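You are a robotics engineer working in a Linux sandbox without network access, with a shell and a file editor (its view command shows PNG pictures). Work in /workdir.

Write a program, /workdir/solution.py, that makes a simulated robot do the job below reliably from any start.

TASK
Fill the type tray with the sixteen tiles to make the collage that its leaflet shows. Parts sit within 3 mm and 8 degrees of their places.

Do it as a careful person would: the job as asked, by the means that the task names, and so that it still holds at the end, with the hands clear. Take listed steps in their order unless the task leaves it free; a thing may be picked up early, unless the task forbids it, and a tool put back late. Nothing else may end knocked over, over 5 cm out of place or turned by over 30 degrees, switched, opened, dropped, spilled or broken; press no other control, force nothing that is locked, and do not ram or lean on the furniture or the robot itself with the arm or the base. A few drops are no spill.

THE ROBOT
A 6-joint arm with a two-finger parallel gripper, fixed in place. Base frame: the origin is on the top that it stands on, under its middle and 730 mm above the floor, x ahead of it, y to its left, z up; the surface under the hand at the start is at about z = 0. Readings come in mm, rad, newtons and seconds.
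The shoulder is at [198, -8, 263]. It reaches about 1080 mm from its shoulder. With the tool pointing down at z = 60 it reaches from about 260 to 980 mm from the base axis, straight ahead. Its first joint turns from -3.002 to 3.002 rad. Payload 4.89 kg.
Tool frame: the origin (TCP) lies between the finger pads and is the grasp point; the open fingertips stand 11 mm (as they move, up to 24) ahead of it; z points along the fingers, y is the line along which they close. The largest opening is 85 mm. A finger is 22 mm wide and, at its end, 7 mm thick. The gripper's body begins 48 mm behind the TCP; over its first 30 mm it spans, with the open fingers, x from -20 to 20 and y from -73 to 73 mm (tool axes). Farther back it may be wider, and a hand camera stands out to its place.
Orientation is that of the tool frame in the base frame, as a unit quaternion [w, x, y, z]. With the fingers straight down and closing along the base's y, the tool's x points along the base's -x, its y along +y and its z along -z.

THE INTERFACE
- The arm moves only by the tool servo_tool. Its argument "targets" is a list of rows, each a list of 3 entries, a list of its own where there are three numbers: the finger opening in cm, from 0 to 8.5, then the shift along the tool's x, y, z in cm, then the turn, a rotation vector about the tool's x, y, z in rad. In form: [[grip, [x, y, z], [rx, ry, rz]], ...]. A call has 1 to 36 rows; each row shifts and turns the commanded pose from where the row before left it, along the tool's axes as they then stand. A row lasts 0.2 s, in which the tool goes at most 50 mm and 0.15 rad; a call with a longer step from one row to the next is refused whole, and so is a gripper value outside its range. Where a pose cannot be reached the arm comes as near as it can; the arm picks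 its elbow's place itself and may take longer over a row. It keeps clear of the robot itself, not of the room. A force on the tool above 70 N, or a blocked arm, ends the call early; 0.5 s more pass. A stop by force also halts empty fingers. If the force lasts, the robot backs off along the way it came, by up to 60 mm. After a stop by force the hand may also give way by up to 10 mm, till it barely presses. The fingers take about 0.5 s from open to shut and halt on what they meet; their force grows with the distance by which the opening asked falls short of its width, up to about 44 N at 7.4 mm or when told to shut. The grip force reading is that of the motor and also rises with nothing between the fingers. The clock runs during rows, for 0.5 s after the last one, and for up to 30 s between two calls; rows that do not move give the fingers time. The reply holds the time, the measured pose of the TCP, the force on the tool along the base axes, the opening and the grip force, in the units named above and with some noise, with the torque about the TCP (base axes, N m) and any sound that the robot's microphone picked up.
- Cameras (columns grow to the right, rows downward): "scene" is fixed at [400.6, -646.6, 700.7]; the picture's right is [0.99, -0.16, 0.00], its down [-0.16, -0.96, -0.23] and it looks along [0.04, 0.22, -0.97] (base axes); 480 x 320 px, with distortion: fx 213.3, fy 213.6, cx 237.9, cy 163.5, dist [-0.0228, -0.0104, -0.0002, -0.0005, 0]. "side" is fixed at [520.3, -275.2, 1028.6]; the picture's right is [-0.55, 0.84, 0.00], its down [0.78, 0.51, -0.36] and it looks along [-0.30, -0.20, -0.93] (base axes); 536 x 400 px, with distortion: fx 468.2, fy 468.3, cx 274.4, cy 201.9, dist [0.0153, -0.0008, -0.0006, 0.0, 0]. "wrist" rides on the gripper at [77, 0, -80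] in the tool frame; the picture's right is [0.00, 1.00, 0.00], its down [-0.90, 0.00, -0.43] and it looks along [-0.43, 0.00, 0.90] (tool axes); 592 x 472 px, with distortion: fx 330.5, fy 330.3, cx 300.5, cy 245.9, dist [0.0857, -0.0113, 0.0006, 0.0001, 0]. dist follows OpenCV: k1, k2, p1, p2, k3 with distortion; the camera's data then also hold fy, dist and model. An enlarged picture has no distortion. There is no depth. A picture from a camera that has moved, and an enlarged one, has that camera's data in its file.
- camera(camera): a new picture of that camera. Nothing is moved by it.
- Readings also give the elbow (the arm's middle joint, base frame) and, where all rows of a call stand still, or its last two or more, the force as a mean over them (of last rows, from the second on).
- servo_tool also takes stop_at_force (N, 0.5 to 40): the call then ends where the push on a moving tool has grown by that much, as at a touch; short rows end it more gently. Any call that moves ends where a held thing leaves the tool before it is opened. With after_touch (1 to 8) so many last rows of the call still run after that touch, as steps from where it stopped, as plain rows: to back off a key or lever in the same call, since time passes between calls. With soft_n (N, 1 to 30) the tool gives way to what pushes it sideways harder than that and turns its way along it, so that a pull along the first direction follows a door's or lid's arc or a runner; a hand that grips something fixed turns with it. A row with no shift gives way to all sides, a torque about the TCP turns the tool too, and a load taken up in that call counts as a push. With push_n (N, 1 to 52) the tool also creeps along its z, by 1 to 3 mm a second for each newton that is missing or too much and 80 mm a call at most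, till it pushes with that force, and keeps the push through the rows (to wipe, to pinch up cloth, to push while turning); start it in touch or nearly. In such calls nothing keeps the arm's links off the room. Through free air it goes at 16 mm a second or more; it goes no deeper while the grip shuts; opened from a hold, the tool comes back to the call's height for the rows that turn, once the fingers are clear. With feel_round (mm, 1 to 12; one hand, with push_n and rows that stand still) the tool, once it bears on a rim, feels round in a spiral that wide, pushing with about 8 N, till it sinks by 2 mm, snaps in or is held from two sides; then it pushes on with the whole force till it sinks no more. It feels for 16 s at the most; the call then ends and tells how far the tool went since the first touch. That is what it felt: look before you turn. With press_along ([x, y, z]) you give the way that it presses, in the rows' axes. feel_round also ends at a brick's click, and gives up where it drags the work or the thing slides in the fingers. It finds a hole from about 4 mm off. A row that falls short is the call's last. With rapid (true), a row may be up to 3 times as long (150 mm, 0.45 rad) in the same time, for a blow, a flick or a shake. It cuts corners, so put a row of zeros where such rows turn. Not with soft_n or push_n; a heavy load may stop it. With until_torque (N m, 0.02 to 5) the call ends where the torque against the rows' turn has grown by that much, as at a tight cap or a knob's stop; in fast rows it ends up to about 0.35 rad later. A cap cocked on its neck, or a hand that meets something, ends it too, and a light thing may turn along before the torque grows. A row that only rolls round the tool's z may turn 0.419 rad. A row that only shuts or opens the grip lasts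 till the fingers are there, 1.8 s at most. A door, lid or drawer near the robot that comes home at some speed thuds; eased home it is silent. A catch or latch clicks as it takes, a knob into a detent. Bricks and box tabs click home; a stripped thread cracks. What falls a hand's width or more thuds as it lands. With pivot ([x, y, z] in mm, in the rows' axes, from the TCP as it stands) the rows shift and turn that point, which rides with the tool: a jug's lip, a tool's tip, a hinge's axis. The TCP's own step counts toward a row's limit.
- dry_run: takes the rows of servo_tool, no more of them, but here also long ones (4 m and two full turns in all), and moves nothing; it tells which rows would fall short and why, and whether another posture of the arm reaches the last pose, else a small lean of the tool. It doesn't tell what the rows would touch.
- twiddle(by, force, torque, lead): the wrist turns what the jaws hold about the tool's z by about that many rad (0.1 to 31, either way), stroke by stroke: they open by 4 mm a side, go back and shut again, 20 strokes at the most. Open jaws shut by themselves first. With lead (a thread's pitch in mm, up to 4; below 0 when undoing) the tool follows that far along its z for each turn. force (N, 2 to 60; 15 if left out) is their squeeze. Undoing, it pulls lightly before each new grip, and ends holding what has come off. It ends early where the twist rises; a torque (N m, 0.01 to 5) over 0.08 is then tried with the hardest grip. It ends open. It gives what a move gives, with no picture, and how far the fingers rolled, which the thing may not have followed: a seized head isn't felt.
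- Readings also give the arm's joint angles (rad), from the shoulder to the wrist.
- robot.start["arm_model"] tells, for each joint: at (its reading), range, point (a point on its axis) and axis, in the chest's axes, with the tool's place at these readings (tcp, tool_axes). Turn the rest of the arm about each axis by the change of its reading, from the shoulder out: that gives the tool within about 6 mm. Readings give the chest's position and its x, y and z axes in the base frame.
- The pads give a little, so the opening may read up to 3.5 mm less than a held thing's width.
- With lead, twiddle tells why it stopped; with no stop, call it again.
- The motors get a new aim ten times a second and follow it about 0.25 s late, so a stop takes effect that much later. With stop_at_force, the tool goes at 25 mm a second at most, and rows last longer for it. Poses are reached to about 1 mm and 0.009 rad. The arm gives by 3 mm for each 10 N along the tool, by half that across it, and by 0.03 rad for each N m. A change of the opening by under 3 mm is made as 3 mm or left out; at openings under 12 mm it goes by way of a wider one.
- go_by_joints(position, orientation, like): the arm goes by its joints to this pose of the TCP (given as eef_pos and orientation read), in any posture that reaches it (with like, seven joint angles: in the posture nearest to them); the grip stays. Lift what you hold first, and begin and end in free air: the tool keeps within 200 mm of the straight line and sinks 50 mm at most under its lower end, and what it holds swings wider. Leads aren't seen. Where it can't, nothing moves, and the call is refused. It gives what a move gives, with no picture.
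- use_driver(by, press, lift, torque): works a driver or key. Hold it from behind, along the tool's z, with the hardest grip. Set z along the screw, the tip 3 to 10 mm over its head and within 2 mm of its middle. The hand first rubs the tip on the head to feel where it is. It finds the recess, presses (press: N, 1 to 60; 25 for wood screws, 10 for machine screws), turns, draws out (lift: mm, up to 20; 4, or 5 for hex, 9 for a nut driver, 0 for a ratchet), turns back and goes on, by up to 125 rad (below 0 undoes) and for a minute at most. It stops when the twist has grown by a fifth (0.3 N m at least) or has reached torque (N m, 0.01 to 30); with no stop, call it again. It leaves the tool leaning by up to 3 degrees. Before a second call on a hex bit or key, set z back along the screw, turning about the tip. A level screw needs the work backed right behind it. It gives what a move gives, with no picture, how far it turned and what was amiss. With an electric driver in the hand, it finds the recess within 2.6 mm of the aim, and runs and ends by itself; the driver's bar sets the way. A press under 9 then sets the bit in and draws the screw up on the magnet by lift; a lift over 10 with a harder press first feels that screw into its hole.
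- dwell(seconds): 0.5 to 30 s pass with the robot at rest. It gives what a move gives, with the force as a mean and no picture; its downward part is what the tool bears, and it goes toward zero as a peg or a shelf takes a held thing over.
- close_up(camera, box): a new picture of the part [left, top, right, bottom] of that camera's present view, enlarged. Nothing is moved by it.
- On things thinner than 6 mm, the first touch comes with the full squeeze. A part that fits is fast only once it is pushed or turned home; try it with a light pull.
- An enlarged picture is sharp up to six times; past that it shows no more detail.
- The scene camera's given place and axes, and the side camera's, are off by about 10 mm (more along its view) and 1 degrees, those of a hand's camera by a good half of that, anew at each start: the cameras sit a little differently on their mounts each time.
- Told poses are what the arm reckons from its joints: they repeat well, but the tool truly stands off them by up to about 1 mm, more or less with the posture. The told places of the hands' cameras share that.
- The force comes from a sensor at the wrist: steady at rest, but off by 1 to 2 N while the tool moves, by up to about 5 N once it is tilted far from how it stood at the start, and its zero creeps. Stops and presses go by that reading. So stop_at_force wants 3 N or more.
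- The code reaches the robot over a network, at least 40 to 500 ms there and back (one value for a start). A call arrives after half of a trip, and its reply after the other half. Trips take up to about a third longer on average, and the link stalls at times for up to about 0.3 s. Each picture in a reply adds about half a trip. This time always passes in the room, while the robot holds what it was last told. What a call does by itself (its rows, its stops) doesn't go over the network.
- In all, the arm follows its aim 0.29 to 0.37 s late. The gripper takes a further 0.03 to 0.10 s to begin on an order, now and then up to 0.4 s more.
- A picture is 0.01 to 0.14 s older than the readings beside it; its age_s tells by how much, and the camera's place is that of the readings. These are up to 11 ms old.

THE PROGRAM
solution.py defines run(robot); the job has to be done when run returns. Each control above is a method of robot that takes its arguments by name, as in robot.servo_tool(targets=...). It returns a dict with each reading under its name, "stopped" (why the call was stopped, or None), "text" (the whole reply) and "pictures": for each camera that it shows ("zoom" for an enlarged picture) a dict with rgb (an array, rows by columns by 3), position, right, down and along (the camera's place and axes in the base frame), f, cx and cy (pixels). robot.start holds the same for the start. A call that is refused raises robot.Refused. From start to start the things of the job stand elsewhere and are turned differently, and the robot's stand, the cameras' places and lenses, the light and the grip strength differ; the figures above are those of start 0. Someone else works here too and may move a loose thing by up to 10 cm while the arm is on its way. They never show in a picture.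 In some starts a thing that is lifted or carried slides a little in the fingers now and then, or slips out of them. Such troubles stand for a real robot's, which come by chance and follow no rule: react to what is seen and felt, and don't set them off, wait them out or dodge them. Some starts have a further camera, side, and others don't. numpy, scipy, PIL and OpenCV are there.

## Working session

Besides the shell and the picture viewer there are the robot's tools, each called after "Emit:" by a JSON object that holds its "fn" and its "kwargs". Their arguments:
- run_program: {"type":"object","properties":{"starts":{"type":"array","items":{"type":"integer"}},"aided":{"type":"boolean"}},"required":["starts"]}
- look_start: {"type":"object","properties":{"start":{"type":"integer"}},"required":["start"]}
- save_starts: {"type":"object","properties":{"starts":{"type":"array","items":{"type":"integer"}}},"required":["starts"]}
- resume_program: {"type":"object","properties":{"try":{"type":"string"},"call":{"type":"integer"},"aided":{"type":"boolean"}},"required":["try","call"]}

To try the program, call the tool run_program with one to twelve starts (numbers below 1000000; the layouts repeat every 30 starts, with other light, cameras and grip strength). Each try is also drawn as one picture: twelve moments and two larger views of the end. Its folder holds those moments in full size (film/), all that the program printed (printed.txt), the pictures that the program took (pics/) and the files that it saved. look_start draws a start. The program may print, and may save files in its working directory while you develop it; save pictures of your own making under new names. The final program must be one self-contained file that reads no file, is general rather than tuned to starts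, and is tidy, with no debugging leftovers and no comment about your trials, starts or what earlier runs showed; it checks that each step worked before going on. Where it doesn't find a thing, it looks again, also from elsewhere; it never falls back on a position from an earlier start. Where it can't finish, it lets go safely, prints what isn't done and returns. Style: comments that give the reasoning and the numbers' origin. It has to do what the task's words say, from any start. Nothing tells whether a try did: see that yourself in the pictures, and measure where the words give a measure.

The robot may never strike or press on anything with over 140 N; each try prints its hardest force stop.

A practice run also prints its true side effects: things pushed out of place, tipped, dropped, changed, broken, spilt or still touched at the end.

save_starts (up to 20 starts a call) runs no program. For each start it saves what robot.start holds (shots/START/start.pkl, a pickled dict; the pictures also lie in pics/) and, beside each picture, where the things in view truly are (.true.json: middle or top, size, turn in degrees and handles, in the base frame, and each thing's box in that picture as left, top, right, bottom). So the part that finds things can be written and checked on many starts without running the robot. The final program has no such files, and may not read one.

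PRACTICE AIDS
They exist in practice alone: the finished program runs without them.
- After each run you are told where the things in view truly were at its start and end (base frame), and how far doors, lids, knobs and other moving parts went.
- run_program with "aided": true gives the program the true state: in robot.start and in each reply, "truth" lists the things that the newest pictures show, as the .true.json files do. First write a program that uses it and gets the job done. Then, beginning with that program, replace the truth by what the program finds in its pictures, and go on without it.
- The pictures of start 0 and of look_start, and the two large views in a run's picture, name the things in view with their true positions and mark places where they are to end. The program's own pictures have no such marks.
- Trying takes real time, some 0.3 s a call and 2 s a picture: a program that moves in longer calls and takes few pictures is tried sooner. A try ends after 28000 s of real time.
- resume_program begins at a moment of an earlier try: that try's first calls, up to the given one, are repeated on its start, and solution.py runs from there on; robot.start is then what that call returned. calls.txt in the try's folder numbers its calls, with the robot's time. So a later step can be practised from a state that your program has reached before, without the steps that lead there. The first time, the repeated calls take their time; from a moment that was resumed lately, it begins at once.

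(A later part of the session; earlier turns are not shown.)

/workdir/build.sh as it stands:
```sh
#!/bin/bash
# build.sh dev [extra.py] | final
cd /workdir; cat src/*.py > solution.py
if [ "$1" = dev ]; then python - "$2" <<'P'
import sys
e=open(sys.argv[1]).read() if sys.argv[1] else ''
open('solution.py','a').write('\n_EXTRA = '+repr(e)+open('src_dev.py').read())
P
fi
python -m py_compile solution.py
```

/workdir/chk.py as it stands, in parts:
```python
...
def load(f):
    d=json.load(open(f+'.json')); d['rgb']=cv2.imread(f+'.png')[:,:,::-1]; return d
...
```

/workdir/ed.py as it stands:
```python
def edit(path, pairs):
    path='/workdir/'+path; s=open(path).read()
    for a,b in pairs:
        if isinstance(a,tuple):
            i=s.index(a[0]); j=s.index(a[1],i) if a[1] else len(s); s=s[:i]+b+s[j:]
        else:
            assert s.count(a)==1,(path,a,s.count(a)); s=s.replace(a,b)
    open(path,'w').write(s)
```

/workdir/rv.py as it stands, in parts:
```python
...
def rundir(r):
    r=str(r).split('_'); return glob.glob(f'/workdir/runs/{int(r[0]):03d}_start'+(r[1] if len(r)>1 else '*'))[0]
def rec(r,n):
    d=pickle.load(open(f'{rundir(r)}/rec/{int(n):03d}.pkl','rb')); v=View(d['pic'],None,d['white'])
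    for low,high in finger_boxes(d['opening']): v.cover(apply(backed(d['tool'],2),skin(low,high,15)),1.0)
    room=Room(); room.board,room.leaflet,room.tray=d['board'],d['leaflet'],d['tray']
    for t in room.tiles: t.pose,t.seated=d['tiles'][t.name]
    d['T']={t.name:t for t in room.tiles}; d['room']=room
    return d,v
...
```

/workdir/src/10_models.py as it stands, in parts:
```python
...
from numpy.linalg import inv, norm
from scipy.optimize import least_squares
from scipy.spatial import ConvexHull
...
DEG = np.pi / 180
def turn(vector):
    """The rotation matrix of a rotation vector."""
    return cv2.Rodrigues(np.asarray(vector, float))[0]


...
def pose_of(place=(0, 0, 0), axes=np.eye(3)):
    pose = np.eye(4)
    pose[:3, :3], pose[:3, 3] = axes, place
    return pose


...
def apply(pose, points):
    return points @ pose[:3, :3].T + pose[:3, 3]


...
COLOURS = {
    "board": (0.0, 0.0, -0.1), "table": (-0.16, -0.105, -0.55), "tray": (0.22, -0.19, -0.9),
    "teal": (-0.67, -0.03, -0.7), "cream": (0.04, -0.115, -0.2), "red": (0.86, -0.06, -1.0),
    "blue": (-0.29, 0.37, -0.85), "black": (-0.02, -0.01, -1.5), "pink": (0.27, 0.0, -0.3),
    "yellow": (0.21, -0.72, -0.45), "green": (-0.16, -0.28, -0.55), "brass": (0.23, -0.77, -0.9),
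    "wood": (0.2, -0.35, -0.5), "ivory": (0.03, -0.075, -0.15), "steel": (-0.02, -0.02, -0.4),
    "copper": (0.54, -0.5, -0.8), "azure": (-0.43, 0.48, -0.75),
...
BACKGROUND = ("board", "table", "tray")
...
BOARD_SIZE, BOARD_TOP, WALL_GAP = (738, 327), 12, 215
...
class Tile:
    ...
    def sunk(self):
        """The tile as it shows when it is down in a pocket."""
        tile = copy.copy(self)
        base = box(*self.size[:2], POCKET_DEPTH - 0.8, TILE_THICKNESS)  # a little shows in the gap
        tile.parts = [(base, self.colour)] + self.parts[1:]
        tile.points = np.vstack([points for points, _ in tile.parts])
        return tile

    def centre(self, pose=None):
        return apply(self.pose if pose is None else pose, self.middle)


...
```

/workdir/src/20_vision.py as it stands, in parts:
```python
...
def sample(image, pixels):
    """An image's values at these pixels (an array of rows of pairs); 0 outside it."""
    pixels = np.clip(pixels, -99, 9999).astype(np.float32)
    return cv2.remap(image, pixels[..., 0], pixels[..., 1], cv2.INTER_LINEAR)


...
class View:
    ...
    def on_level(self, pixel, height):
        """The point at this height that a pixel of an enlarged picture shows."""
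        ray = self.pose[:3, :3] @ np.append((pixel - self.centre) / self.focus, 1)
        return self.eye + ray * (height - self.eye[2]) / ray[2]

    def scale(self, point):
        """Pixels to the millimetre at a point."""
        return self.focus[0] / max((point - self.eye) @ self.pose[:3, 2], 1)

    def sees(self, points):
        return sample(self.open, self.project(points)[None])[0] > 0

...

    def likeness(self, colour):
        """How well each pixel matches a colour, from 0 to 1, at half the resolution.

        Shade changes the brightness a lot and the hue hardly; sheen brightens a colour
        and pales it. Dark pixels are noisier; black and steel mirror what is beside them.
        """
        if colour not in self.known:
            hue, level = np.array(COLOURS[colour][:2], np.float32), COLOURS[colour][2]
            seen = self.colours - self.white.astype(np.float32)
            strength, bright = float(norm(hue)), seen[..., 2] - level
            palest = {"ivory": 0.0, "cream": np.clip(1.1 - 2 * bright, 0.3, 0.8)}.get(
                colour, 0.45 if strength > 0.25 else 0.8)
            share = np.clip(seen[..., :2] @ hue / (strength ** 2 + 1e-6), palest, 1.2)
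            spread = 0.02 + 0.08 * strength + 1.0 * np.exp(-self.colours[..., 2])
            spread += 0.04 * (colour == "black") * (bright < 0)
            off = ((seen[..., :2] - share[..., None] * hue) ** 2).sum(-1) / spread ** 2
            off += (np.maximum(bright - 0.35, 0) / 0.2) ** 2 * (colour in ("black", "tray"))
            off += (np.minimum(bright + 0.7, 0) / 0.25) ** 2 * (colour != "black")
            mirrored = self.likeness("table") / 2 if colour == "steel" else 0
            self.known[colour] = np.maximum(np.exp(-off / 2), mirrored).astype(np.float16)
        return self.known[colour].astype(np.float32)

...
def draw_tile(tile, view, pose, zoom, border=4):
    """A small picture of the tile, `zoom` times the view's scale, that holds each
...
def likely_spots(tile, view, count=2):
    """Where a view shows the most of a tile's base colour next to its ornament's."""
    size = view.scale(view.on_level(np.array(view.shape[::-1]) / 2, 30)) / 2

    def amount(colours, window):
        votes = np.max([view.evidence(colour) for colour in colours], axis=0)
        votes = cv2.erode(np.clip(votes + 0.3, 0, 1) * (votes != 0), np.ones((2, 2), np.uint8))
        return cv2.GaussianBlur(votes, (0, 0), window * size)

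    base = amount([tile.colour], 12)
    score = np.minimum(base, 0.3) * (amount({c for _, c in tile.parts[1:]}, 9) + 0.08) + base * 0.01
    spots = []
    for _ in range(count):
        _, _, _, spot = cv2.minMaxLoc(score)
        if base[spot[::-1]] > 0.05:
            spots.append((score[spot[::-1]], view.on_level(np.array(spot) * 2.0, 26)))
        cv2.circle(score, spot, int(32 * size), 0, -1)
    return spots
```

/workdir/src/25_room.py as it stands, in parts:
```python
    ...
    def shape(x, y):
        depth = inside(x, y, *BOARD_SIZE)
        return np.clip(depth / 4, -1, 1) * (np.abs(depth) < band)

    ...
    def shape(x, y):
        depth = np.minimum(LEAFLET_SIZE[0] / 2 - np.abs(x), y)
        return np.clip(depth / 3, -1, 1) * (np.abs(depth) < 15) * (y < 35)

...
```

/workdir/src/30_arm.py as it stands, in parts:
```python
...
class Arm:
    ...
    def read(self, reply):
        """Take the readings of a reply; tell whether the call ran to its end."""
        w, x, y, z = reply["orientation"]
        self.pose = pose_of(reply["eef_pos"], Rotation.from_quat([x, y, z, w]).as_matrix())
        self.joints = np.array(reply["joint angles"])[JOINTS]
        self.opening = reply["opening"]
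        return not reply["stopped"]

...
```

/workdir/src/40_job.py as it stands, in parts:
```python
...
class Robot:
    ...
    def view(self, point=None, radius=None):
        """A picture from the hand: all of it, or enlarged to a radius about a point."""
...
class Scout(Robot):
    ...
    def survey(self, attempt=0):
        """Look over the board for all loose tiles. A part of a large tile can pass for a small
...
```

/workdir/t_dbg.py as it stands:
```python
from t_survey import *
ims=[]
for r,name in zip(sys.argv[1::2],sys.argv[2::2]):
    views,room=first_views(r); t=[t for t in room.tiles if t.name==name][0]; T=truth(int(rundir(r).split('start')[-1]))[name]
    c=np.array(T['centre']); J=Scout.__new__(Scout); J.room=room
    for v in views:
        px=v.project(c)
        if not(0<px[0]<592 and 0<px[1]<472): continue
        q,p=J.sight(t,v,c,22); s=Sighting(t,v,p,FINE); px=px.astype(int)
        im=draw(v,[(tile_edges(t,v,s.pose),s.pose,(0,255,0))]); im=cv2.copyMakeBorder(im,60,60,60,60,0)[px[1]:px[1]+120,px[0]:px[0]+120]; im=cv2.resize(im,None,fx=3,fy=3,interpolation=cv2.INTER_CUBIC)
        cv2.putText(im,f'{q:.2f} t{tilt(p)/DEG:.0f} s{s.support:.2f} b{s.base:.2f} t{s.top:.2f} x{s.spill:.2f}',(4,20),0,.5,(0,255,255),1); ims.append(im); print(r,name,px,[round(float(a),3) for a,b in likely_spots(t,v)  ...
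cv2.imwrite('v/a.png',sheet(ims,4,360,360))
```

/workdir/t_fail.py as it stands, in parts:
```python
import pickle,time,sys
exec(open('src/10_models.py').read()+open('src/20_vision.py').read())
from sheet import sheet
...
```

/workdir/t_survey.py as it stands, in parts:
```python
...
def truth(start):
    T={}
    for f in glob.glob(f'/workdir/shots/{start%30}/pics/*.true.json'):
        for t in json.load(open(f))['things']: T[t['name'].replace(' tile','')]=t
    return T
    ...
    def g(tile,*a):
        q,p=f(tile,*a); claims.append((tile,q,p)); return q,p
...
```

View /workdir/v/a.png

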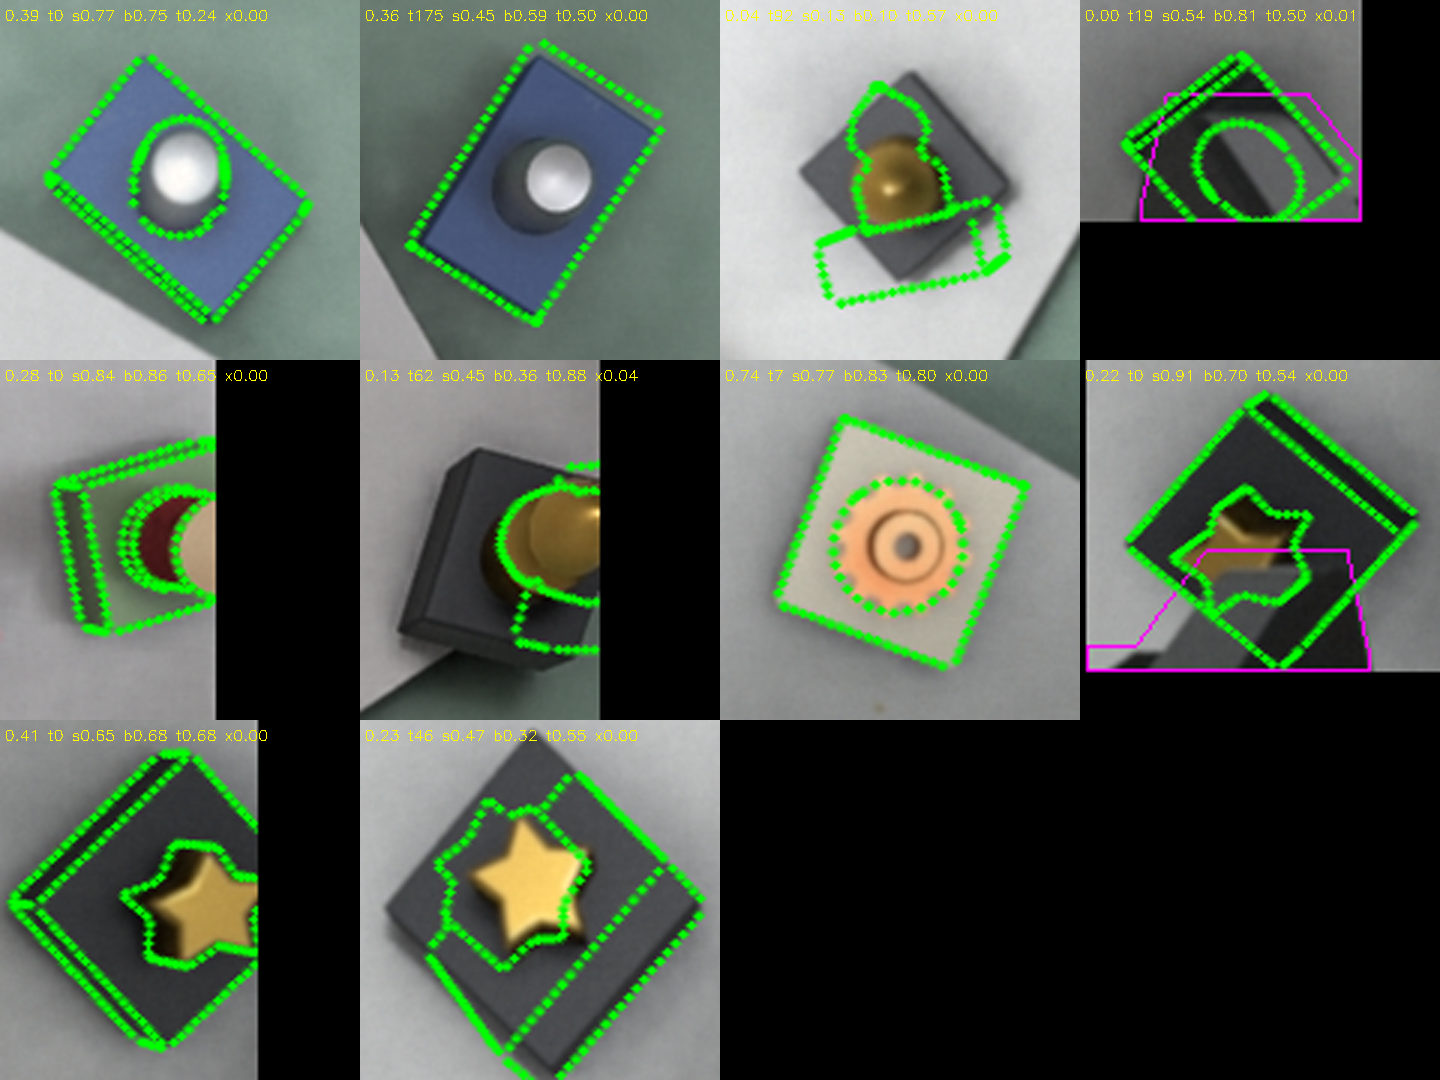

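```bash
cd /workdir; cat > /tmp/e2.py <<'E'
exec(open('/workdir/ed.py').read())
edit('src/20_vision.py',[
('''    def likeness(self, colour):''','''    def middle_scale(self):
        """Pixels to the millimetre on the board, in the middle of the picture."""
        return self.scale(self.on_level(np.array(self.shape[::-1]) / 2, BOARD_TOP))

    @functools.cached_property
    def evened(self):
        """The colours less the board's, with the pools of light and the arm's shadow taken out.
        The light is told by the background's brightness within 45 mm, which no tile fills."""
        seen = self.colours - self.white.astype(np.float32)
        shrink = 2 / (9 * self.middle_scale())
        coarse = cv2.resize(seen, None, fx=shrink, fy=shrink, interpolation=cv2.INTER_AREA)
        grounds = np.array([COLOURS[name] for name in BACKGROUND])
        ground = norm(coarse[:, :, None, :2] - grounds[:, :2], axis=-1).argmin(axis=-1)
        light = percentile_filter(coarse[..., 2] - grounds[ground, 2], 60, size=11)
        seen[..., 2] -= cv2.resize(light, seen.shape[1::-1])
        return seen

    def likeness(self, colour):'''),
("""            seen = self.colours - self.white.astype(np.float32)
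            strength""","""            seen = self.evened
            strength"""),
("view.scale(view.on_level(np.array(view.shape[::-1]) / 2, 30)) / 2","view.middle_scale() / 2"),
])
edit('src/10_models.py',[("from scipy.optimize","from scipy.ndimage import percentile_filter\nfrom scipy.optimize")])
E
python /tmp/e2.py; cat > t_col.py <<'E'
from t_survey import *
import collections
S=collections.defaultdict(list)
for r in sys.argv[1:]:
    first=pickle.load(open(rundir(r)+'/survey.pkl','rb')); T=truth(int(rundir(r).split('start')[-1]))
    for n in range(1,400):
        if not os.path.exists(f'{rundir(r)}/rec/{n+1:03d}.pkl'): break
        d,v=rec(r,n); items=[]
        if d['white'] is None or d['who'] in('calibrate_camera','overview','line_up'): continue
        if d['cur'] is None:
            for t in d['room'].tiles:
                if t.name in T and T[t.name]['tilt']==0:
                    c=T[t.name]['centre']; items.append((t,pose_of((c[0],c[1],T[t.name]['foot_top_z'][0]),turn(Z*T[t.name]['yaw']*DEG))))
        elif d['who']=='measure_load': t=d['T'][d['load']]; items=[(t,d['tool']@rec(r,n+1)[0]['held'])]
        elif d['who']=='take': t=d['T'][d['cur']]; items=[(t,t.pose)]
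        elif d['who']=='confirm': t=d['T'][d['cur']]; items=[(t.sunk(),d['tray']@t.seat)]
        for t,P in items:
            if v.sees(apply(P,t.points)).mean()<.6: continue
            zoom=2/v.scale(t.centre(P)); lab,corner=draw_tile(t,v,P,zoom); rows,cols=np.indices(lab.shape); px=np.dstack([cols,rows])/zoom+corner
            seen=sample(v.open,px)>0; e=sample(v.evened,(px-.5)/2); g=sample(v.colours-v.white.astype(np.float32),(px-.5)/2)
            for k,(_,c) in enumerate(t.parts):
                m=cv2.erode(((lab==k)&seen).astype(np.uint8),np.ones((3,3)))>0
                if m.sum()>60: S[c].append([*np.median(e[m],0),np.median(g[m,2]),sample(v.likeness(c),(px-.5)/2)[m].mean(),np.percentile(e[m,2],10),np.percentile(e[m,2],90)])
for c,a in S.items():
    a=np.array(a); P=lambda k:' '.join(f'{x:5.2f}' for x in np.percentile(a[:,k],[1,50,99]))
    print(f'{c:7s}{len(a):4d} {COLOURS[c]}'.ljust(36),'|',P(0),'|',P(1),'| ev',P(2),'| gl',P(3),'| like',P(4))
E
python t_col.py 9 10_0 10_2 10_5
```

```text
teal     21 (-0.67, -0.03, -0.7)     | -0.72 -0.62 -0.49 | -0.02 -0.01 -0.00 | ev -0.90 -0.65 -0.38 | gl -1.13 -0.71 -0.40 | like  0.90  0.93  0.97
copper   17 (0.54, -0.5, -0.8)       |  0.27  0.48  0.57 | -0.53 -0.42 -0.31 | ev -1.07 -0.49 -0.04 | gl -1.51 -0.45  0.11 | like  0.60  0.75  0.90
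green    11 (-0.16, -0.28, -0.55)    | -0.17 -0.16 -0.14 | -0.30 -0.27 -0.22 | ev -0.67 -0.53 -0.39 | gl -0.65 -0.60 -0.28 | like  0.85  0.95  0.97
red      39 (0.86, -0.06, -1.0)      |  0.47  0.79  1.07 | -0.21 -0.05  0.02 | ev -1.55 -0.86 -0.69 | gl -1.58 -0.98 -0.46 | like  0.43  0.76  0.97
wood     47 (0.2, -0.35, -0.5)       |  0.13  0.20  0.23 | -0.39 -0.33 -0.21 | ev -0.81 -0.43  0.06 | gl -1.11 -0.45  0.03 | like  0.75  0.93  0.98
black    38 (-0.02, -0.01, -1.5)     | -0.03 -0.01 -0.00 | -0.03  0.01  0.03 | ev -1.47 -1.17 -0.92 | gl -2.23 -1.49 -0.74 | like  0.29  0.65  0.82
brass   178 (0.23, -0.77, -0.9)      |  0.11  0.23  0.30 | -0.92 -0.76 -0.27 | ev -1.63 -0.63  0.09 | gl -2.67 -1.06 -0.16 | like  0.44  0.82  0.99
cream    26 (0.04, -0.115, -0.2)     |  0.03  0.04  0.05 | -0.13 -0.10 -0.08 | ev -0.39 -0.15  0.02 | gl -0.52 -0.11  0.20 | like  0.82  0.90  0.98
blue     15 (-0.29, 0.37, -0.85)     | -0.31 -0.20 -0.16 |  0.28  0.32  0.41 | ev -0.89 -0.73 -0.57 | gl -1.25 -0.81 -0.39 | like  0.63  0.81  0.95
ivory    23 (0.03, -0.075, -0.15)    |  0.01  0.03  0.04 | -0.11 -0.07 -0.03 | ev -0.21  0.01  0.11 | gl -0.69 -0.03  0.41 | like  0.73  0.87  0.98
pink     11 (0.27, 0.0, -0.3)        |  0.25  0.27  0.28 | -0.01  0.01  0.02 | ev -0.57 -0.31 -0.12 | gl -0.82 -0.34 -0.13 | like  0.87  0.91  0.96
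yellow   19 (0.21, -0.72, -0.45)     |  0.18  0.21  0.24 | -0.84 -0.64 -0.50 | ev -0.63 -0.51 -0.40 | gl -0.92 -0.52 -0.25 | like  0.86  0.92  0.99
azure    22 (-0.43, 0.48, -0.75)     | -0.46 -0.39 -0.22 |  0.33  0.48  0.50 | ev -1.25 -0.83 -0.62 | gl -1.87 -0.80 -0.45 | like  0.52  0.77  0.97
steel    10 (-0.02, -0.02, -0.4)     | -0.04 -0.02  0.01 | -0.02 -0.00  0.03 | ev -0.63 -0.40  0.05 | gl -0.99 -0.61 -0.23 | like  0.26  0.46  0.64
```

```bash
cd /workdir; cat > /tmp/e3.py <<'E'
exec(open('/workdir/ed.py').read())
edit('src/20_vision.py',[
("""            mirrored = self.likeness("table") / 2 if colour == "steel" else 0
            self.known[colour] = np.maximum(np.exp(-off / 2), mirrored).astype(np.float16)
""","""            self.known[colour] = np.exp(-off / 2).astype(np.float16)
"""),
("""            spread += 0.04 * (colour == "black") * (bright < 0)
""","""            spread += 0.04 * (colour == "black") * (bright < -0.2) + 0.08 * (colour == "steel")
"""),
("(np.maximum(bright - 0.35, 0) / 0.2) ** 2","(np.maximum(bright - 0.35, 0) / 0.16) ** 2"),
])
edit('src/10_models.py',[('"black": (-0.02, -0.01, -1.5)','"black": (-0.01, 0.0, -1.2)'),('"steel": (-0.02, -0.02, -0.4)','"steel": (-0.02, 0.0, -0.6)')])
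E
python /tmp/e3.py; python t_col.py 9 10_0 10_2 10_5 | grep "black\|steel"; python t_survey.py 9 10_0 10_2 10_5;  python t_dbg.py 10_2 'blue thimble' 10_5 'blue thimble' 10_2 'black finial'  10_5 'black finial'  10_2 'black star'
```

```text
black    38 (-0.01, 0.0, -1.2)       | -0.03 -0.01 -0.00 | -0.03  0.01  0.03 | ev -1.47 -1.17 -0.92 | gl -2.23 -1.49 -0.74 | like  0.45  0.75  0.85
steel    10 (-0.02, 0.0, -0.6)       | -0.04 -0.02  0.01 | -0.02 -0.00  0.03 | ev -0.63 -0.40  0.05 | gl -0.99 -0.61 -0.23 | like  0.71  0.81  0.86
9 14s worst good [(0.57, 'pink knob'), (0.58, 'cream cog'), (0.6, 'cream die')] top bad [(0.09, 'cream cog'), (0.17, 'cream cog')] []
10_0 14s worst good [(0.54, 'blue thimble'), (0.55, 'pink knob'), (0.62, 'green reel')] top bad [(0.01, 'blue thimble'), (0.04, 'blue thimble')] []
10_2 15s worst good [(0.4, 'green reel'), (0.65, 'cream die'), (0.67, 'blue thimble')] top bad [(0.0, 'black finial')] ['MISSING black finial', 'cream cog [ 1. -1.  4.] tilt 10/0']
10_5 9s worst good [(0.29, 'green reel'), (0.33, 'black finial'), (0.63, 'cream die')] top bad [] ['MISSING green reel']
10_2 blue thimble [334 125] [0.084]
10_5 blue thimble [411 182] [0.089]
10_2 black finial [239 282] []
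10_2 black finial [558 462] []
10_5 black finial [572  80] [0.057]
10_2 black star [ 58 432] [0.03]
10_2 black star [566 291] [0.067]
10_2 black star [232  90] [0.042]
```

View /workdir/v/a.png

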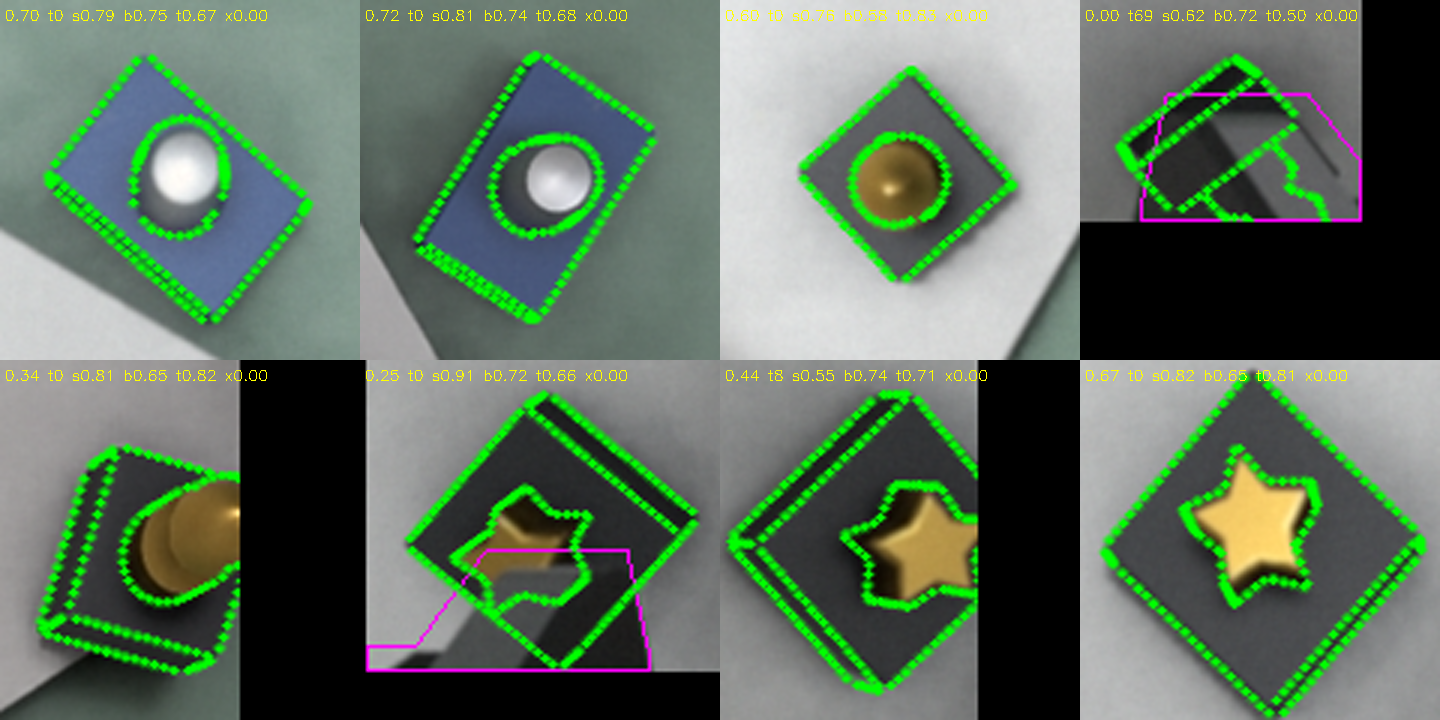

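```bash
cd /workdir; cat > /tmp/e4.py <<'E'
exec(open('/workdir/ed.py').read())
edit('src/20_vision.py',[
("""            off += (np.minimum(bright + 0.7, 0) / 0.25) ** 2 * (colour != "black")
""","""            shade = {"board": 0.35, "black": 9}.get(colour, 0.7)
            off += (np.minimum(bright + shade, 0) / 0.22) ** 2
"""),
])
E
python /tmp/e4.py; python t_survey.py 9 10_0 10_2 10_5; ./build.sh dev
```

```text
9 14s worst good [(0.54, 'pink knob'), (0.57, 'cream cog'), (0.59, 'cream die')] top bad [(0.09, 'cream cog'), (0.17, 'cream cog')] []
10_0 11s worst good [(0.55, 'pink knob'), (0.56, 'blue thimble'), (0.63, 'green reel')] top bad [(0.02, 'blue thimble'), (0.04, 'blue thimble')] []
10_2 16s worst good [(0.46, 'black star'), (0.49, 'green reel'), (0.56, 'black finial')] top bad [(0.01, 'black finial'), (0.09, 'black star')] []
10_5 13s worst good [(0.31, 'green reel'), (0.33, 'black finial'), (0.59, 'cream die')] top bad [(0.01, 'cream die')] []
```

Emit:
{"fn": "run_program", "kwargs": {"starts": [0,2,5,8,20,1]}}

```text
start 0: the program ran to its end; ended at 686 s after 332 calls; force stops 0; side effects: none; picture: runs/012_start0/film.png
truly, at the start (base frame, mm): type tray middle [311.0, -450.0, 25.0], turned -90.0 degrees; teal cog tile middle [257.0, -623.0, 26.0], turned -33.0 degrees; cream cork tile middle [115.0, -430.0, 17.0], turned 178.0 degrees; red domino tile middle [328.0, -771.0, 25.0], turned 87.0 degrees; blue thimble tile middle [187.0, -832.0, 25.0], turned -129.0 degrees; black star tile middle [435.0, -791.0, 26.0], turned -79.0 degrees; pink knob tile middle [468.0, -720.0, 28.0], turned -91.0 degrees; yellow bobbin tile middle [322.0, -245.0, 27.0], turned 10.0 degrees; black finial tile middle [265.0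, -55.0, 20.0], turned 176.0 degrees; green reel tile middle [348.0, -155.0, 30.0], turned 149.0 degrees; cream die tile middle [448.0, -483.0, 27.0], turned 162.0 degrees; teal nut tile middle [295.0, -178.0, 26.0], turned -176.0 degrees; blue domino tile middle [150.0, -305.0, 25.0], turned 176.0 degrees; red thimble tile middle [397.0, -670.0, 29.0], turned -126.0 degrees; cream cog tile middle [98.0, -495.0, 14.0], turned -53.0 degrees; yellow knob tile middle [394.0, -267.0, 28.0], turned 117.0 degrees
truly, at the end (base frame, mm): type tray middle [311.0, -450.0, 25.0], turned -90.0 degrees; teal cog tile middle [360.0, -361.0, 40.0], turned 180.0 degrees; cream cork tile middle [360.0, -402.0, 43.0], turned 90.0 degrees; red domino tile middle [360.0, -450.0, 39.0], turned -90.0 degrees; blue thimble tile middle [360.0, -498.0, 43.0], turned -90.0 degrees; black star tile middle [360.0, -539.0, 40.0], turned -90.0 degrees; pink knob tile middle [318.0, -355.0, 42.0], turned 90.0 degrees; yellow bobbin tile middle [318.0, -401.0, 41.0], turned 90.0 degrees; black finial tile middle [318.0, -445.0, 46.0], turned -90.0 degrees; green reel tile middle [318.0, -481.0, 44.0], turned -90.0 degrees; cream die tile middle [318.0, -514.0, 41.0], turned 90.0 degrees; teal nut tile middle [318.0, -545.0, 40.0], turned 90.0 degrees; blue domino tile middle [278.0, -367.0, 39.0], turned -90.0 degrees; red thimble tile middle [277.0, -413.0, 43.0], turned 90.0 degrees; cream cog tile middle [278.0, -452.0, 40.0], turned 180.0 degrees; yellow knob tile middle [278.0, -489.0, 42.0], turned 90.0 degrees
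All sixteen tiles sit in the tray.
real 656s cpu 62s robot 686s pics 94

start 2: the program ran to its end; ended at 845 s after 395 calls; force stops 0; side effects: none; picture: runs/012_start2/film.png
truly, at the start (base frame, mm): type tray middle [344.0, -458.0, 25.0], turned -86.0 degrees; teal cog tile middle [192.0, -636.0, 26.0], turned -60.0 degrees; cream cork tile middle [114.0, -624.0, 21.0], turned 156.0 degrees; red domino tile middle [321.0, -723.0, 25.0], turned 65.0 degrees; blue thimble tile middle [116.0, -343.0, 17.0], turned 170.0 degrees; black star tile middle [364.0, -633.0, 26.0], turned -13.0 degrees; pink knob tile middle [490.0, -803.0, 21.0], turned 171.0 degrees; yellow bobbin tile middle [301.0, -143.0, 27.0], turned 110.0 degrees; black finial tile middle [222.0, -117.0, 32.0], turned -19.0 degrees; green reel tile middle [515.0, -145.0, 14.0], turned -72.0 degrees; cream die tile middle [293.0, -212.0, 27.0], turned 92.0 degrees; teal nut tile middle [447.0, -222.0, 26.0], turned 152.0 degrees; blue domino tile middle [260.0, -279.0, 25.0], turned 28.0 degrees; red thimble tile middle [430.0, -692.0, 29.0], turned -109.0 degrees; cream cog tile middle [170.0, -528.0, 26.0], turned -171.0 degrees; yellow knob tile middle [421.0, -162.0, 28.0], turned -102.0 degrees
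truly, at the end (base frame, mm): type tray middle [344.0, -459.0, 25.0], turned -86.0 degrees; teal cog tile middle [387.0, -366.0, 40.0], turned -176.0 degrees; cream cork tile middle [390.0, -408.0, 43.0], turned -86.0 degrees; red domino tile middle [393.0, -455.0, 39.0], turned -87.0 degrees; blue thimble tile middle [396.0, -503.0, 43.0], turned -86.0 degrees; black star tile middle [399.0, -544.0, 40.0], turned -87.0 degrees; pink knob tile middle [345.0, -363.0, 42.0], turned 94.0 degrees; yellow bobbin tile middle [348.0, -409.0, 41.0], turned 93.0 degrees; black finial tile middle [351.0, -453.0, 46.0], turned 94.0 degrees; green reel tile middle [353.0, -489.0, 44.0], turned -87.0 degrees; cream die tile middle [355.0, -521.0, 41.0], turned -86.0 degrees; teal nut tile middle [358.0, -553.0, 40.0], turned -86.0 degrees; blue domino tile middle [305.0, -378.0, 39.0], turned -86.0 degrees; red thimble tile middle [309.0, -424.0, 43.0], turned 94.0 degrees; cream cog tile middle [311.0, -462.0, 40.0], turned 94.0 degrees; yellow knob tile middle [314.0, -500.0, 42.0], turned 94.0 degrees
All sixteen tiles sit in the tray.
real 807s cpu 82s robot 844s pics 109

start 5: the program ran to its end; ended at 676 s after 352 calls; force stops 0; side effects: none; picture: runs/012_start5/film.png
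truly, at the start (base frame, mm): type tray middle [261.0, -450.0, 25.0], turned -90.0 degrees; teal cog tile middle [170.0, -805.0, 26.0], turned 109.0 degrees; cream cork tile middle [163.0, -720.0, 29.0], turned 163.0 degrees; red domino tile middle [441.0, -772.0, 19.0], turned 86.0 degrees; blue thimble tile middle [56.0, -555.0, 17.0], turned 117.0 degrees; black star tile middle [366.0, -695.0, 26.0], turned -33.0 degrees; pink knob tile middle [302.0, -700.0, 28.0], turned -78.0 degrees; yellow bobbin tile middle [371.0, -227.0, 27.0], turned 34.0 degrees; black finial tile middle [192.0, -88.0, 32.0], turned 132.0 degrees; green reel tile middle [236.0, -223.0, 30.0], turned -17.0 degrees; cream die tile middle [392.0, -296.0, 27.0], turned 119.0 degrees; teal nut tile middle [281.0, -153.0, 26.0], turned 84.0 degrees; blue domino tile middle [113.0, -307.0, 25.0], turned -38.0 degrees; red thimble tile middle [287.0, -755.0, 29.0], turned 97.0 degrees; cream cog tile middle [75.0, -488.0, 21.0], turned 115.0 degrees; yellow knob tile middle [393.0, -160.0, 28.0], turned 115.0 degrees
truly, at the end (base frame, mm): type tray middle [261.0, -450.0, 25.0], turned -90.0 degrees; teal cog tile middle [311.0, -361.0, 40.0], turned 0.0 degrees; cream cork tile middle [310.0, -402.0, 43.0], turned -90.0 degrees; red domino tile middle [310.0, -450.0, 39.0], turned 90.0 degrees; blue thimble tile middle [310.0, -498.0, 43.0], turned -90.0 degrees; black star tile middle [311.0, -539.0, 40.0], turned -89.0 degrees; pink knob tile middle [268.0, -355.0, 42.0], turned -180.0 degrees; yellow bobbin tile middle [268.0, -400.0, 41.0], turned -90.0 degrees; black finial tile middle [268.0, -445.0, 46.0], turned 0.0 degrees; green reel tile middle [268.0, -481.0, 44.0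], turned 89.0 degrees; cream die tile middle [268.0, -513.0, 41.0], turned 90.0 degrees; teal nut tile middle [268.0, -545.0, 40.0], turned -90.0 degrees; blue domino tile middle [228.0, -367.0, 39.0], turned -90.0 degrees; red thimble tile middle [228.0, -413.0, 43.0], turned 90.0 degrees; cream cog tile middle [229.0, -451.0, 40.0], turned -180.0 degrees; yellow knob tile middle [229.0, -489.0, 42.0], turned -90.0 degrees
All sixteen tiles sit in the tray.
real 660s cpu 64s robot 676s pics 98

start 8: the program ran to its end; ended at 627 s after 343 calls; force stops 0; side effects: none; picture: runs/012_start8/film.png
truly, at the start (base frame, mm): type tray middle [311.0, -450.0, 25.0], turned -90.0 degrees; teal cog tile middle [246.0, -853.0, 14.0], turned -172.0 degrees; cream cork tile middle [172.0, -575.0, 29.0], turned 52.0 degrees; red domino tile middle [354.0, -725.0, 25.0], turned 178.0 degrees; blue thimble tile middle [145.0, -715.0, 29.0], turned -22.0 degrees; black star tile middle [455.0, -749.0, 26.0], turned 99.0 degrees; pink knob tile middle [391.0, -611.0, 28.0], turned 66.0 degrees; yellow bobbin tile middle [356.0, -132.0, 27.0], turned -133.0 degrees; black finial tile middle [239.0, -82.0, 32.0], turned 129.0 degrees; green reel tile middle [399.0, -287.0, 30.0], turned 20.0 degrees; cream die tile middle [505.0, -226.0, 11.0], turned -21.0 degrees; teal nut tile middle [267.0, -150.0, 26.0], turned -90.0 degrees; blue domino tile middle [180.0, -327.0, 25.0], turned 117.0 degrees; red thimble tile middle [451.0, -606.0, 29.0], turned -22.0 degrees; cream cog tile middle [244.0, -684.0, 26.0], turned 0.0 degrees; yellow knob tile middle [439.0, -147.0, 28.0], turned 83.0 degrees
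truly, at the end (base frame, mm): type tray middle [311.0, -450.0, 25.0], turned -90.0 degrees; teal cog tile middle [361.0, -360.0, 40.0], turned 90.0 degrees; cream cork tile middle [360.0, -402.0, 43.0], turned -90.0 degrees; red domino tile middle [360.0, -450.0, 39.0], turned -90.0 degrees; blue thimble tile middle [360.0, -498.0, 43.0], turned 90.0 degrees; black star tile middle [360.0, -538.0, 40.0], turned -90.0 degrees; pink knob tile middle [391.0, -611.0, 28.0], turned 66.0 degrees; yellow bobbin tile middle [356.0, -132.0, 27.0], turned -133.0 degrees; black finial tile middle [239.0, -82.0, 32.0], turned 129.0 degrees; green reel tile middle [189.0, -593.0, 30.0], turned 30.0 degrees; cream die tile middle [505.0, -226.0, 11.0], turned -21.0 degrees; teal nut tile middle [318.0, -545.0, 40.0], turned 90.0 degrees; blue domino tile middle [180.0, -327.0, 25.0], turned 117.0 degrees; red thimble tile middle [451.0, -606.0, 29.0], turned -22.0 degrees; cream cog tile middle [244.0, -684.0, 26.0], turned 0.0 degrees; yellow knob tile middle [368.0, -738.0, 28.0], turned 90.0 degrees
Stopped: the cream die tile does not get into its pocket.
Not in the tray: cream die, green reel, black finial, yellow bobbin, pink knob, pink bobbin, yellow knob, cream cog, red thimble, blue domino
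real 581s cpu 72s robot 627s pics 101

start 20: the program ran to its end; ended at 792 s after 413 calls; force stops 0; side effects: none; picture: runs/012_start20/film.png
truly, at the start (base frame, mm): type tray middle [311.0, -450.0, 25.0], turned -90.0 degrees; teal cog tile middle [237.0, -807.0, 26.0], turned 165.0 degrees; cream cork tile middle [106.0, -785.0, 17.0], turned 109.0 degrees; red domino tile middle [335.0, -818.0, 25.0], turned 148.0 degrees; blue thimble tile middle [123.0, -720.0, 23.0], turned -44.0 degrees; black star tile middle [440.0, -610.0, 26.0], turned -7.0 degrees; pink knob tile middle [328.0, -720.0, 28.0], turned -26.0 degrees; yellow bobbin tile middle [376.0, -137.0, 27.0], turned 114.0 degrees; black finial tile middle [216.0, -33.0, 12.0], turned -163.0 degrees; green reel tile middle [404.0, -261.0, 30.0], turned -145.0 degrees; cream die tile middle [436.0, -397.0, 27.0], turned -177.0 degrees; teal nut tile middle [452.0, -320.0, 26.0], turned -38.0 degrees; blue domino tile middle [191.0, -250.0, 25.0], turned -90.0 degrees; red thimble tile middle [495.0, -730.0, 17.0], turned -109.0 degrees; cream cog tile middle [92.0, -574.0, 14.0], turned 169.0 degrees; yellow knob tile middle [455.0, -195.0, 28.0], turned 32.0 degrees
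truly, at the end (base frame, mm): type tray middle [311.0, -450.0, 25.0], turned -90.0 degrees; teal cog tile middle [360.0, -361.0, 40.0], turned 0.0 degrees; cream cork tile middle [360.0, -402.0, 43.0], turned -90.0 degrees; red domino tile middle [360.0, -450.0, 39.0], turned 90.0 degrees; blue thimble tile middle [360.0, -498.0, 43.0], turned 90.0 degrees; black star tile middle [361.0, -539.0, 40.0], turned -90.0 degrees; pink knob tile middle [319.0, -355.0, 42.0], turned 180.0 degrees; yellow bobbin tile middle [318.0, -400.0, 41.0], turned -90.0 degrees; black finial tile middle [318.0, -445.0, 46.0], turned 0.0 degrees; green reel tile middle [318.0, -481.0, 44.0], turned 90.0 degrees; cream die tile middle [318.0, -513.0, 41.0], turned 90.0 degrees; teal nut tile middle [318.0, -545.0, 40.0], turned -90.0 degrees; blue domino tile middle [279.0, -367.0, 39.0], turned -90.0 degrees; red thimble tile middle [278.0, -413.0, 43.0], turned 90.0 degrees; cream cog tile middle [279.0, -451.0, 40.0], turned -90.0 degrees; yellow knob tile middle [279.0, -489.0, 42.0], turned -90.0 degrees
All sixteen tiles sit in the tray.
real 732s cpu 59s robot 792s pics 109

start 1: the program ran to its end; ended at 630 s after 376 calls; force stops 0; side effects: none; picture: runs/012_start1/film.png
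truly, at the start (base frame, mm): type tray middle [538.0, -99.0, 25.0], turned -45.0 degrees; teal cog tile middle [600.0, -422.0, 22.0], turned -144.0 degrees; cream cork tile middle [800.0, -399.0, 17.0], turned -153.0 degrees; red domino tile middle [771.0, -317.0, 25.0], turned 43.0 degrees; blue thimble tile middle [552.0, -334.0, 29.0], turned 80.0 degrees; black star tile middle [826.0, -269.0, 26.0], turned -148.0 degrees; pink knob tile middle [800.0, -185.0, 28.0], turned -117.0 degrees; yellow bobbin tile middle [397.0, 204.0, 27.0], turned 28.0 degrees; black finial tile middle [354.0, -103.0, 32.0], turned 29.0 degrees; green reel tile middle [385.0, -3.0, 30.0], turned 92.0 degrees; cream die tile middle [421.0, 88.0, 27.0], turned -146.0 degrees; teal nut tile middle [333.0, 78.0, 26.0], turned -160.0 degrees; blue domino tile middle [296.0, -156.0, 13.0], turned -156.0 degrees; red thimble tile middle [909.0, -227.0, 24.0], turned 5.0 degrees; cream cog tile middle [722.0, -433.0, 26.0], turned -99.0 degrees; yellow knob tile middle [493.0, 77.0, 28.0], turned 134.0 degrees
truly, at the end (base frame, mm): type tray middle [538.0, -98.0, 25.0], turned -45.0 degrees; teal cog tile middle [510.0, -1.0, 40.0], turned 135.0 degrees; cream cork tile middle [539.0, -30.0, 43.0], turned 135.0 degrees; red domino tile middle [573.0, -63.0, 39.0], turned -45.0 degrees; blue thimble tile middle [607.0, -98.0, 43.0], turned -45.0 degrees; black star tile middle [635.0, -126.0, 40.0], turned -45.0 degrees; pink knob tile middle [476.0, -26.0, 42.0], turned 136.0 degrees; yellow bobbin tile middle [508.0, -58.0, 41.0], turned -45.0 degrees; black finial tile middle [539.0, -90.0, 46.0], turned 135.0 degrees; green reel tile middle [565.0, -115.0, 44.0], turned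 -135.0 degrees; cream die tile middle [587.0, -138.0, 41.0], turned 135.0 degrees; teal nut tile middle [610.0, -160.0, 40.0], turned 135.0 degrees; blue domino tile middle [456.0, -63.0, 39.0], turned -45.0 degrees; red thimble tile middle [488.0, -96.0, 43.0], turned 135.0 degrees; cream cog tile middle [515.0, -122.0, 40.0], turned 135.0 degrees; yellow knob tile middle [542.0, -149.0, 42.0], turned -45.0 degrees
All sixteen tiles sit in the tray.
real 612s cpu 60s robot 630s pics 102
```

View /workdir/runs/012_start20/film.png

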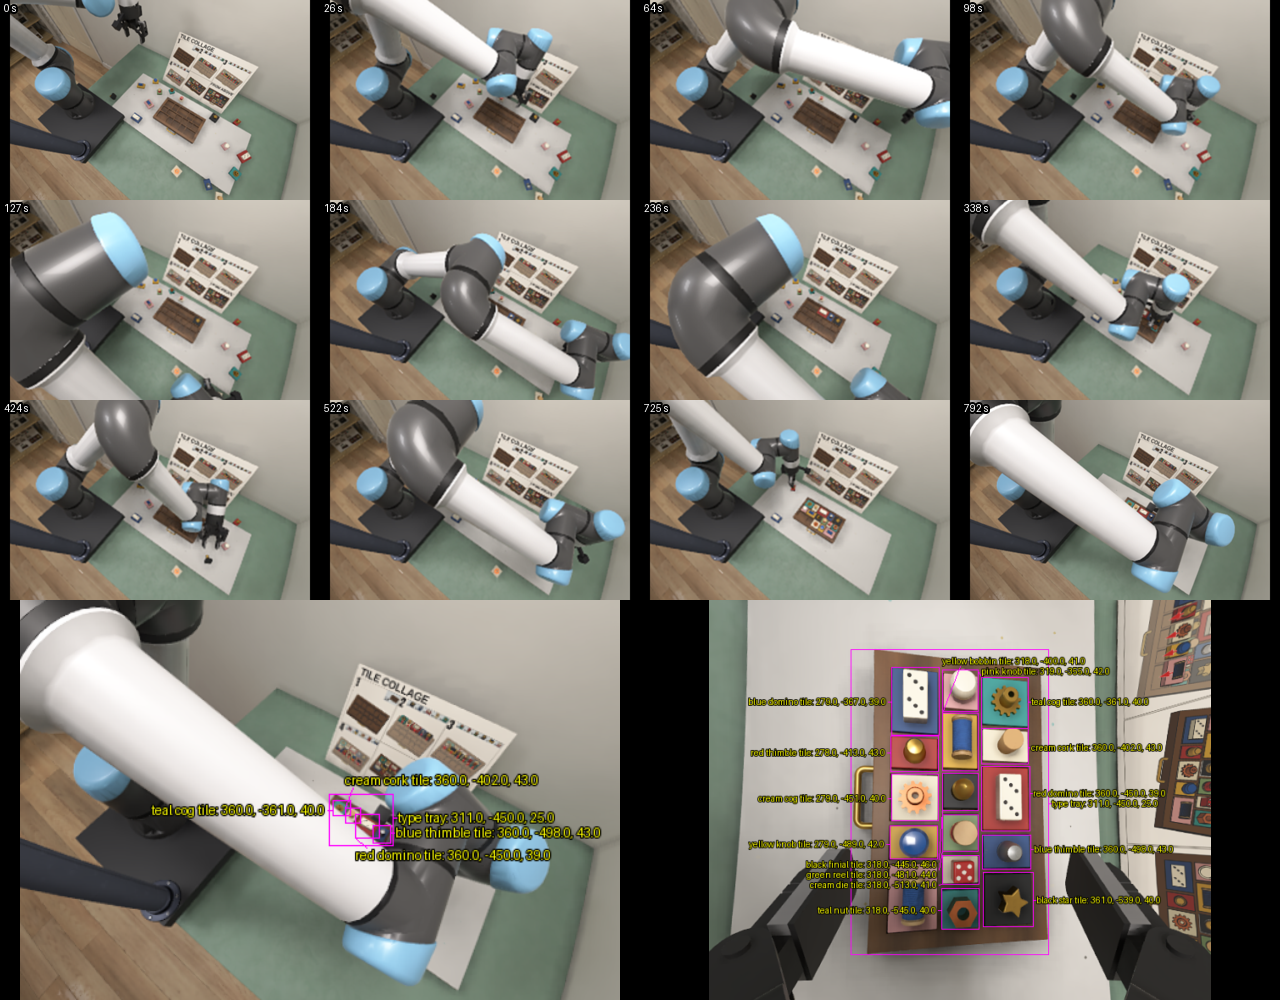

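```bash
cd /workdir; awk '/== cream die/{f=1} f' runs/012_start8/log.txt | grep -v "route NO\|reaches NO" | head -40 | cut -c1-150; head -3 runs/012_start8/log.txt | cut -c1-200; grep find_room runs/012_start8/log.txt | cut -c1-250
```

```text
== cream die [489.9 -226.1 17.7 y69.9 t94.7]
299 approach None
299 approach None
305 sight #48 cream die q 0.75 [492.2 -220.9 14.0 y-19.9 t101.5]
305 verify cream die True
305 approach None
305 approach None
311 approach yellow knob ang 0 pitch 0 base 10 spare 20 lean 0
311 sight #49 yellow knob q 0.80 [440.0 -147.2 12.0 y83.3 t0.0]
319 take True w 27.0 open 26.9
321 measure_load #50 True q0.60(s0.81 b0.94 t0.41 x0.00) d [-0.16  0.12 -0.49] [-0.52  0.11 -0.12]
336 set_down yellow knob [369.6 -738.7 11.4 y90.2 t0.4]
338 sight #51 yellow knob q 0.68 [369.5 -738.8 12.0 y90.3 t0.0]
338 verify yellow knob True
349 sight #52 cream die q 0.75 [491.8 -220.9 14.2 y-22.1 t101.9]
349 verify cream die True
349 approach None
349 approach None
356 sight #53 cream die q 0.42 [492.6 -220.5 13.8 y14.2 t96.1]
356 verify cream die True
356 approach None
356 approach None
365 approach green reel ang 0 pitch 0 base 10 spare 20 lean 0
365 sight #54 green reel q 0.80 [399.8 -287.7 12.0 y20.3 t0.0]
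374 take True w 31.0 open 30.8
376 measure_load #55 True q0.77(s0.81 b0.90 t0.78 x0.00) d [-0.1   0.66 -0.49] [-0.38  0.09 -0.06]
389 set_down green reel [189.0 -593.7 12.0 y29.8 t0.3]
391 sight #56 green reel q 0.72 [189.0 -593.5 12.0 y30.0 t0.0]
391 verify green reel True
397 sight #57 cream die q 0.71 [491.7 -221.4 13.8 y-20.6 t101.1]
397 verify cream die True
397 approach None
397 approach None
404 sight #58 cream die q 0.24 [492.6 -224.9 24.7 y-88.6 t93.7]
404 verify cream die False
408 sight #59 cream die q 0.25 [492.4 -220.0 30.6 y-23.2 t99.2]
408 sight #59 cream die q 0.00 [563.3 -286.1 14.0 y75.0 t65.0]
412 sight #60 cream die q 0.21 [489.7 -215.9 29.8 y20.8 t97.5]
412 sight #60 cream die q 0.04 [696.1 -327.7 23.8 y-21.2 t54.8]
456 sight #68 cream die q 0.30 [366.2 -440.3 35.4 y-137.8 t63.8]
   fit_tray 1 [321.9 -448.1 52.3 y-90.5 t0.2] 0.81
   fit_tray 1 [321.7 -448.4 52.0 y89.5 t0.1] 0.58
   fit_tray 2 [324.0 -448.9 51.6 y-90.6 t0.2] 0.8
45 find_room board [305.1 -449.9 12.0 y-90.1 t0.0] leaflet [12.5 191.0 -12.0 y-0.0 t0.0] tray [320.6 -450.6 36.9 y-90.0 t0.1] white [ 0.08 -0.08  5.23] mount [ 1.47  2.55 15.17] [ 5.    2.89 -9.59]
```

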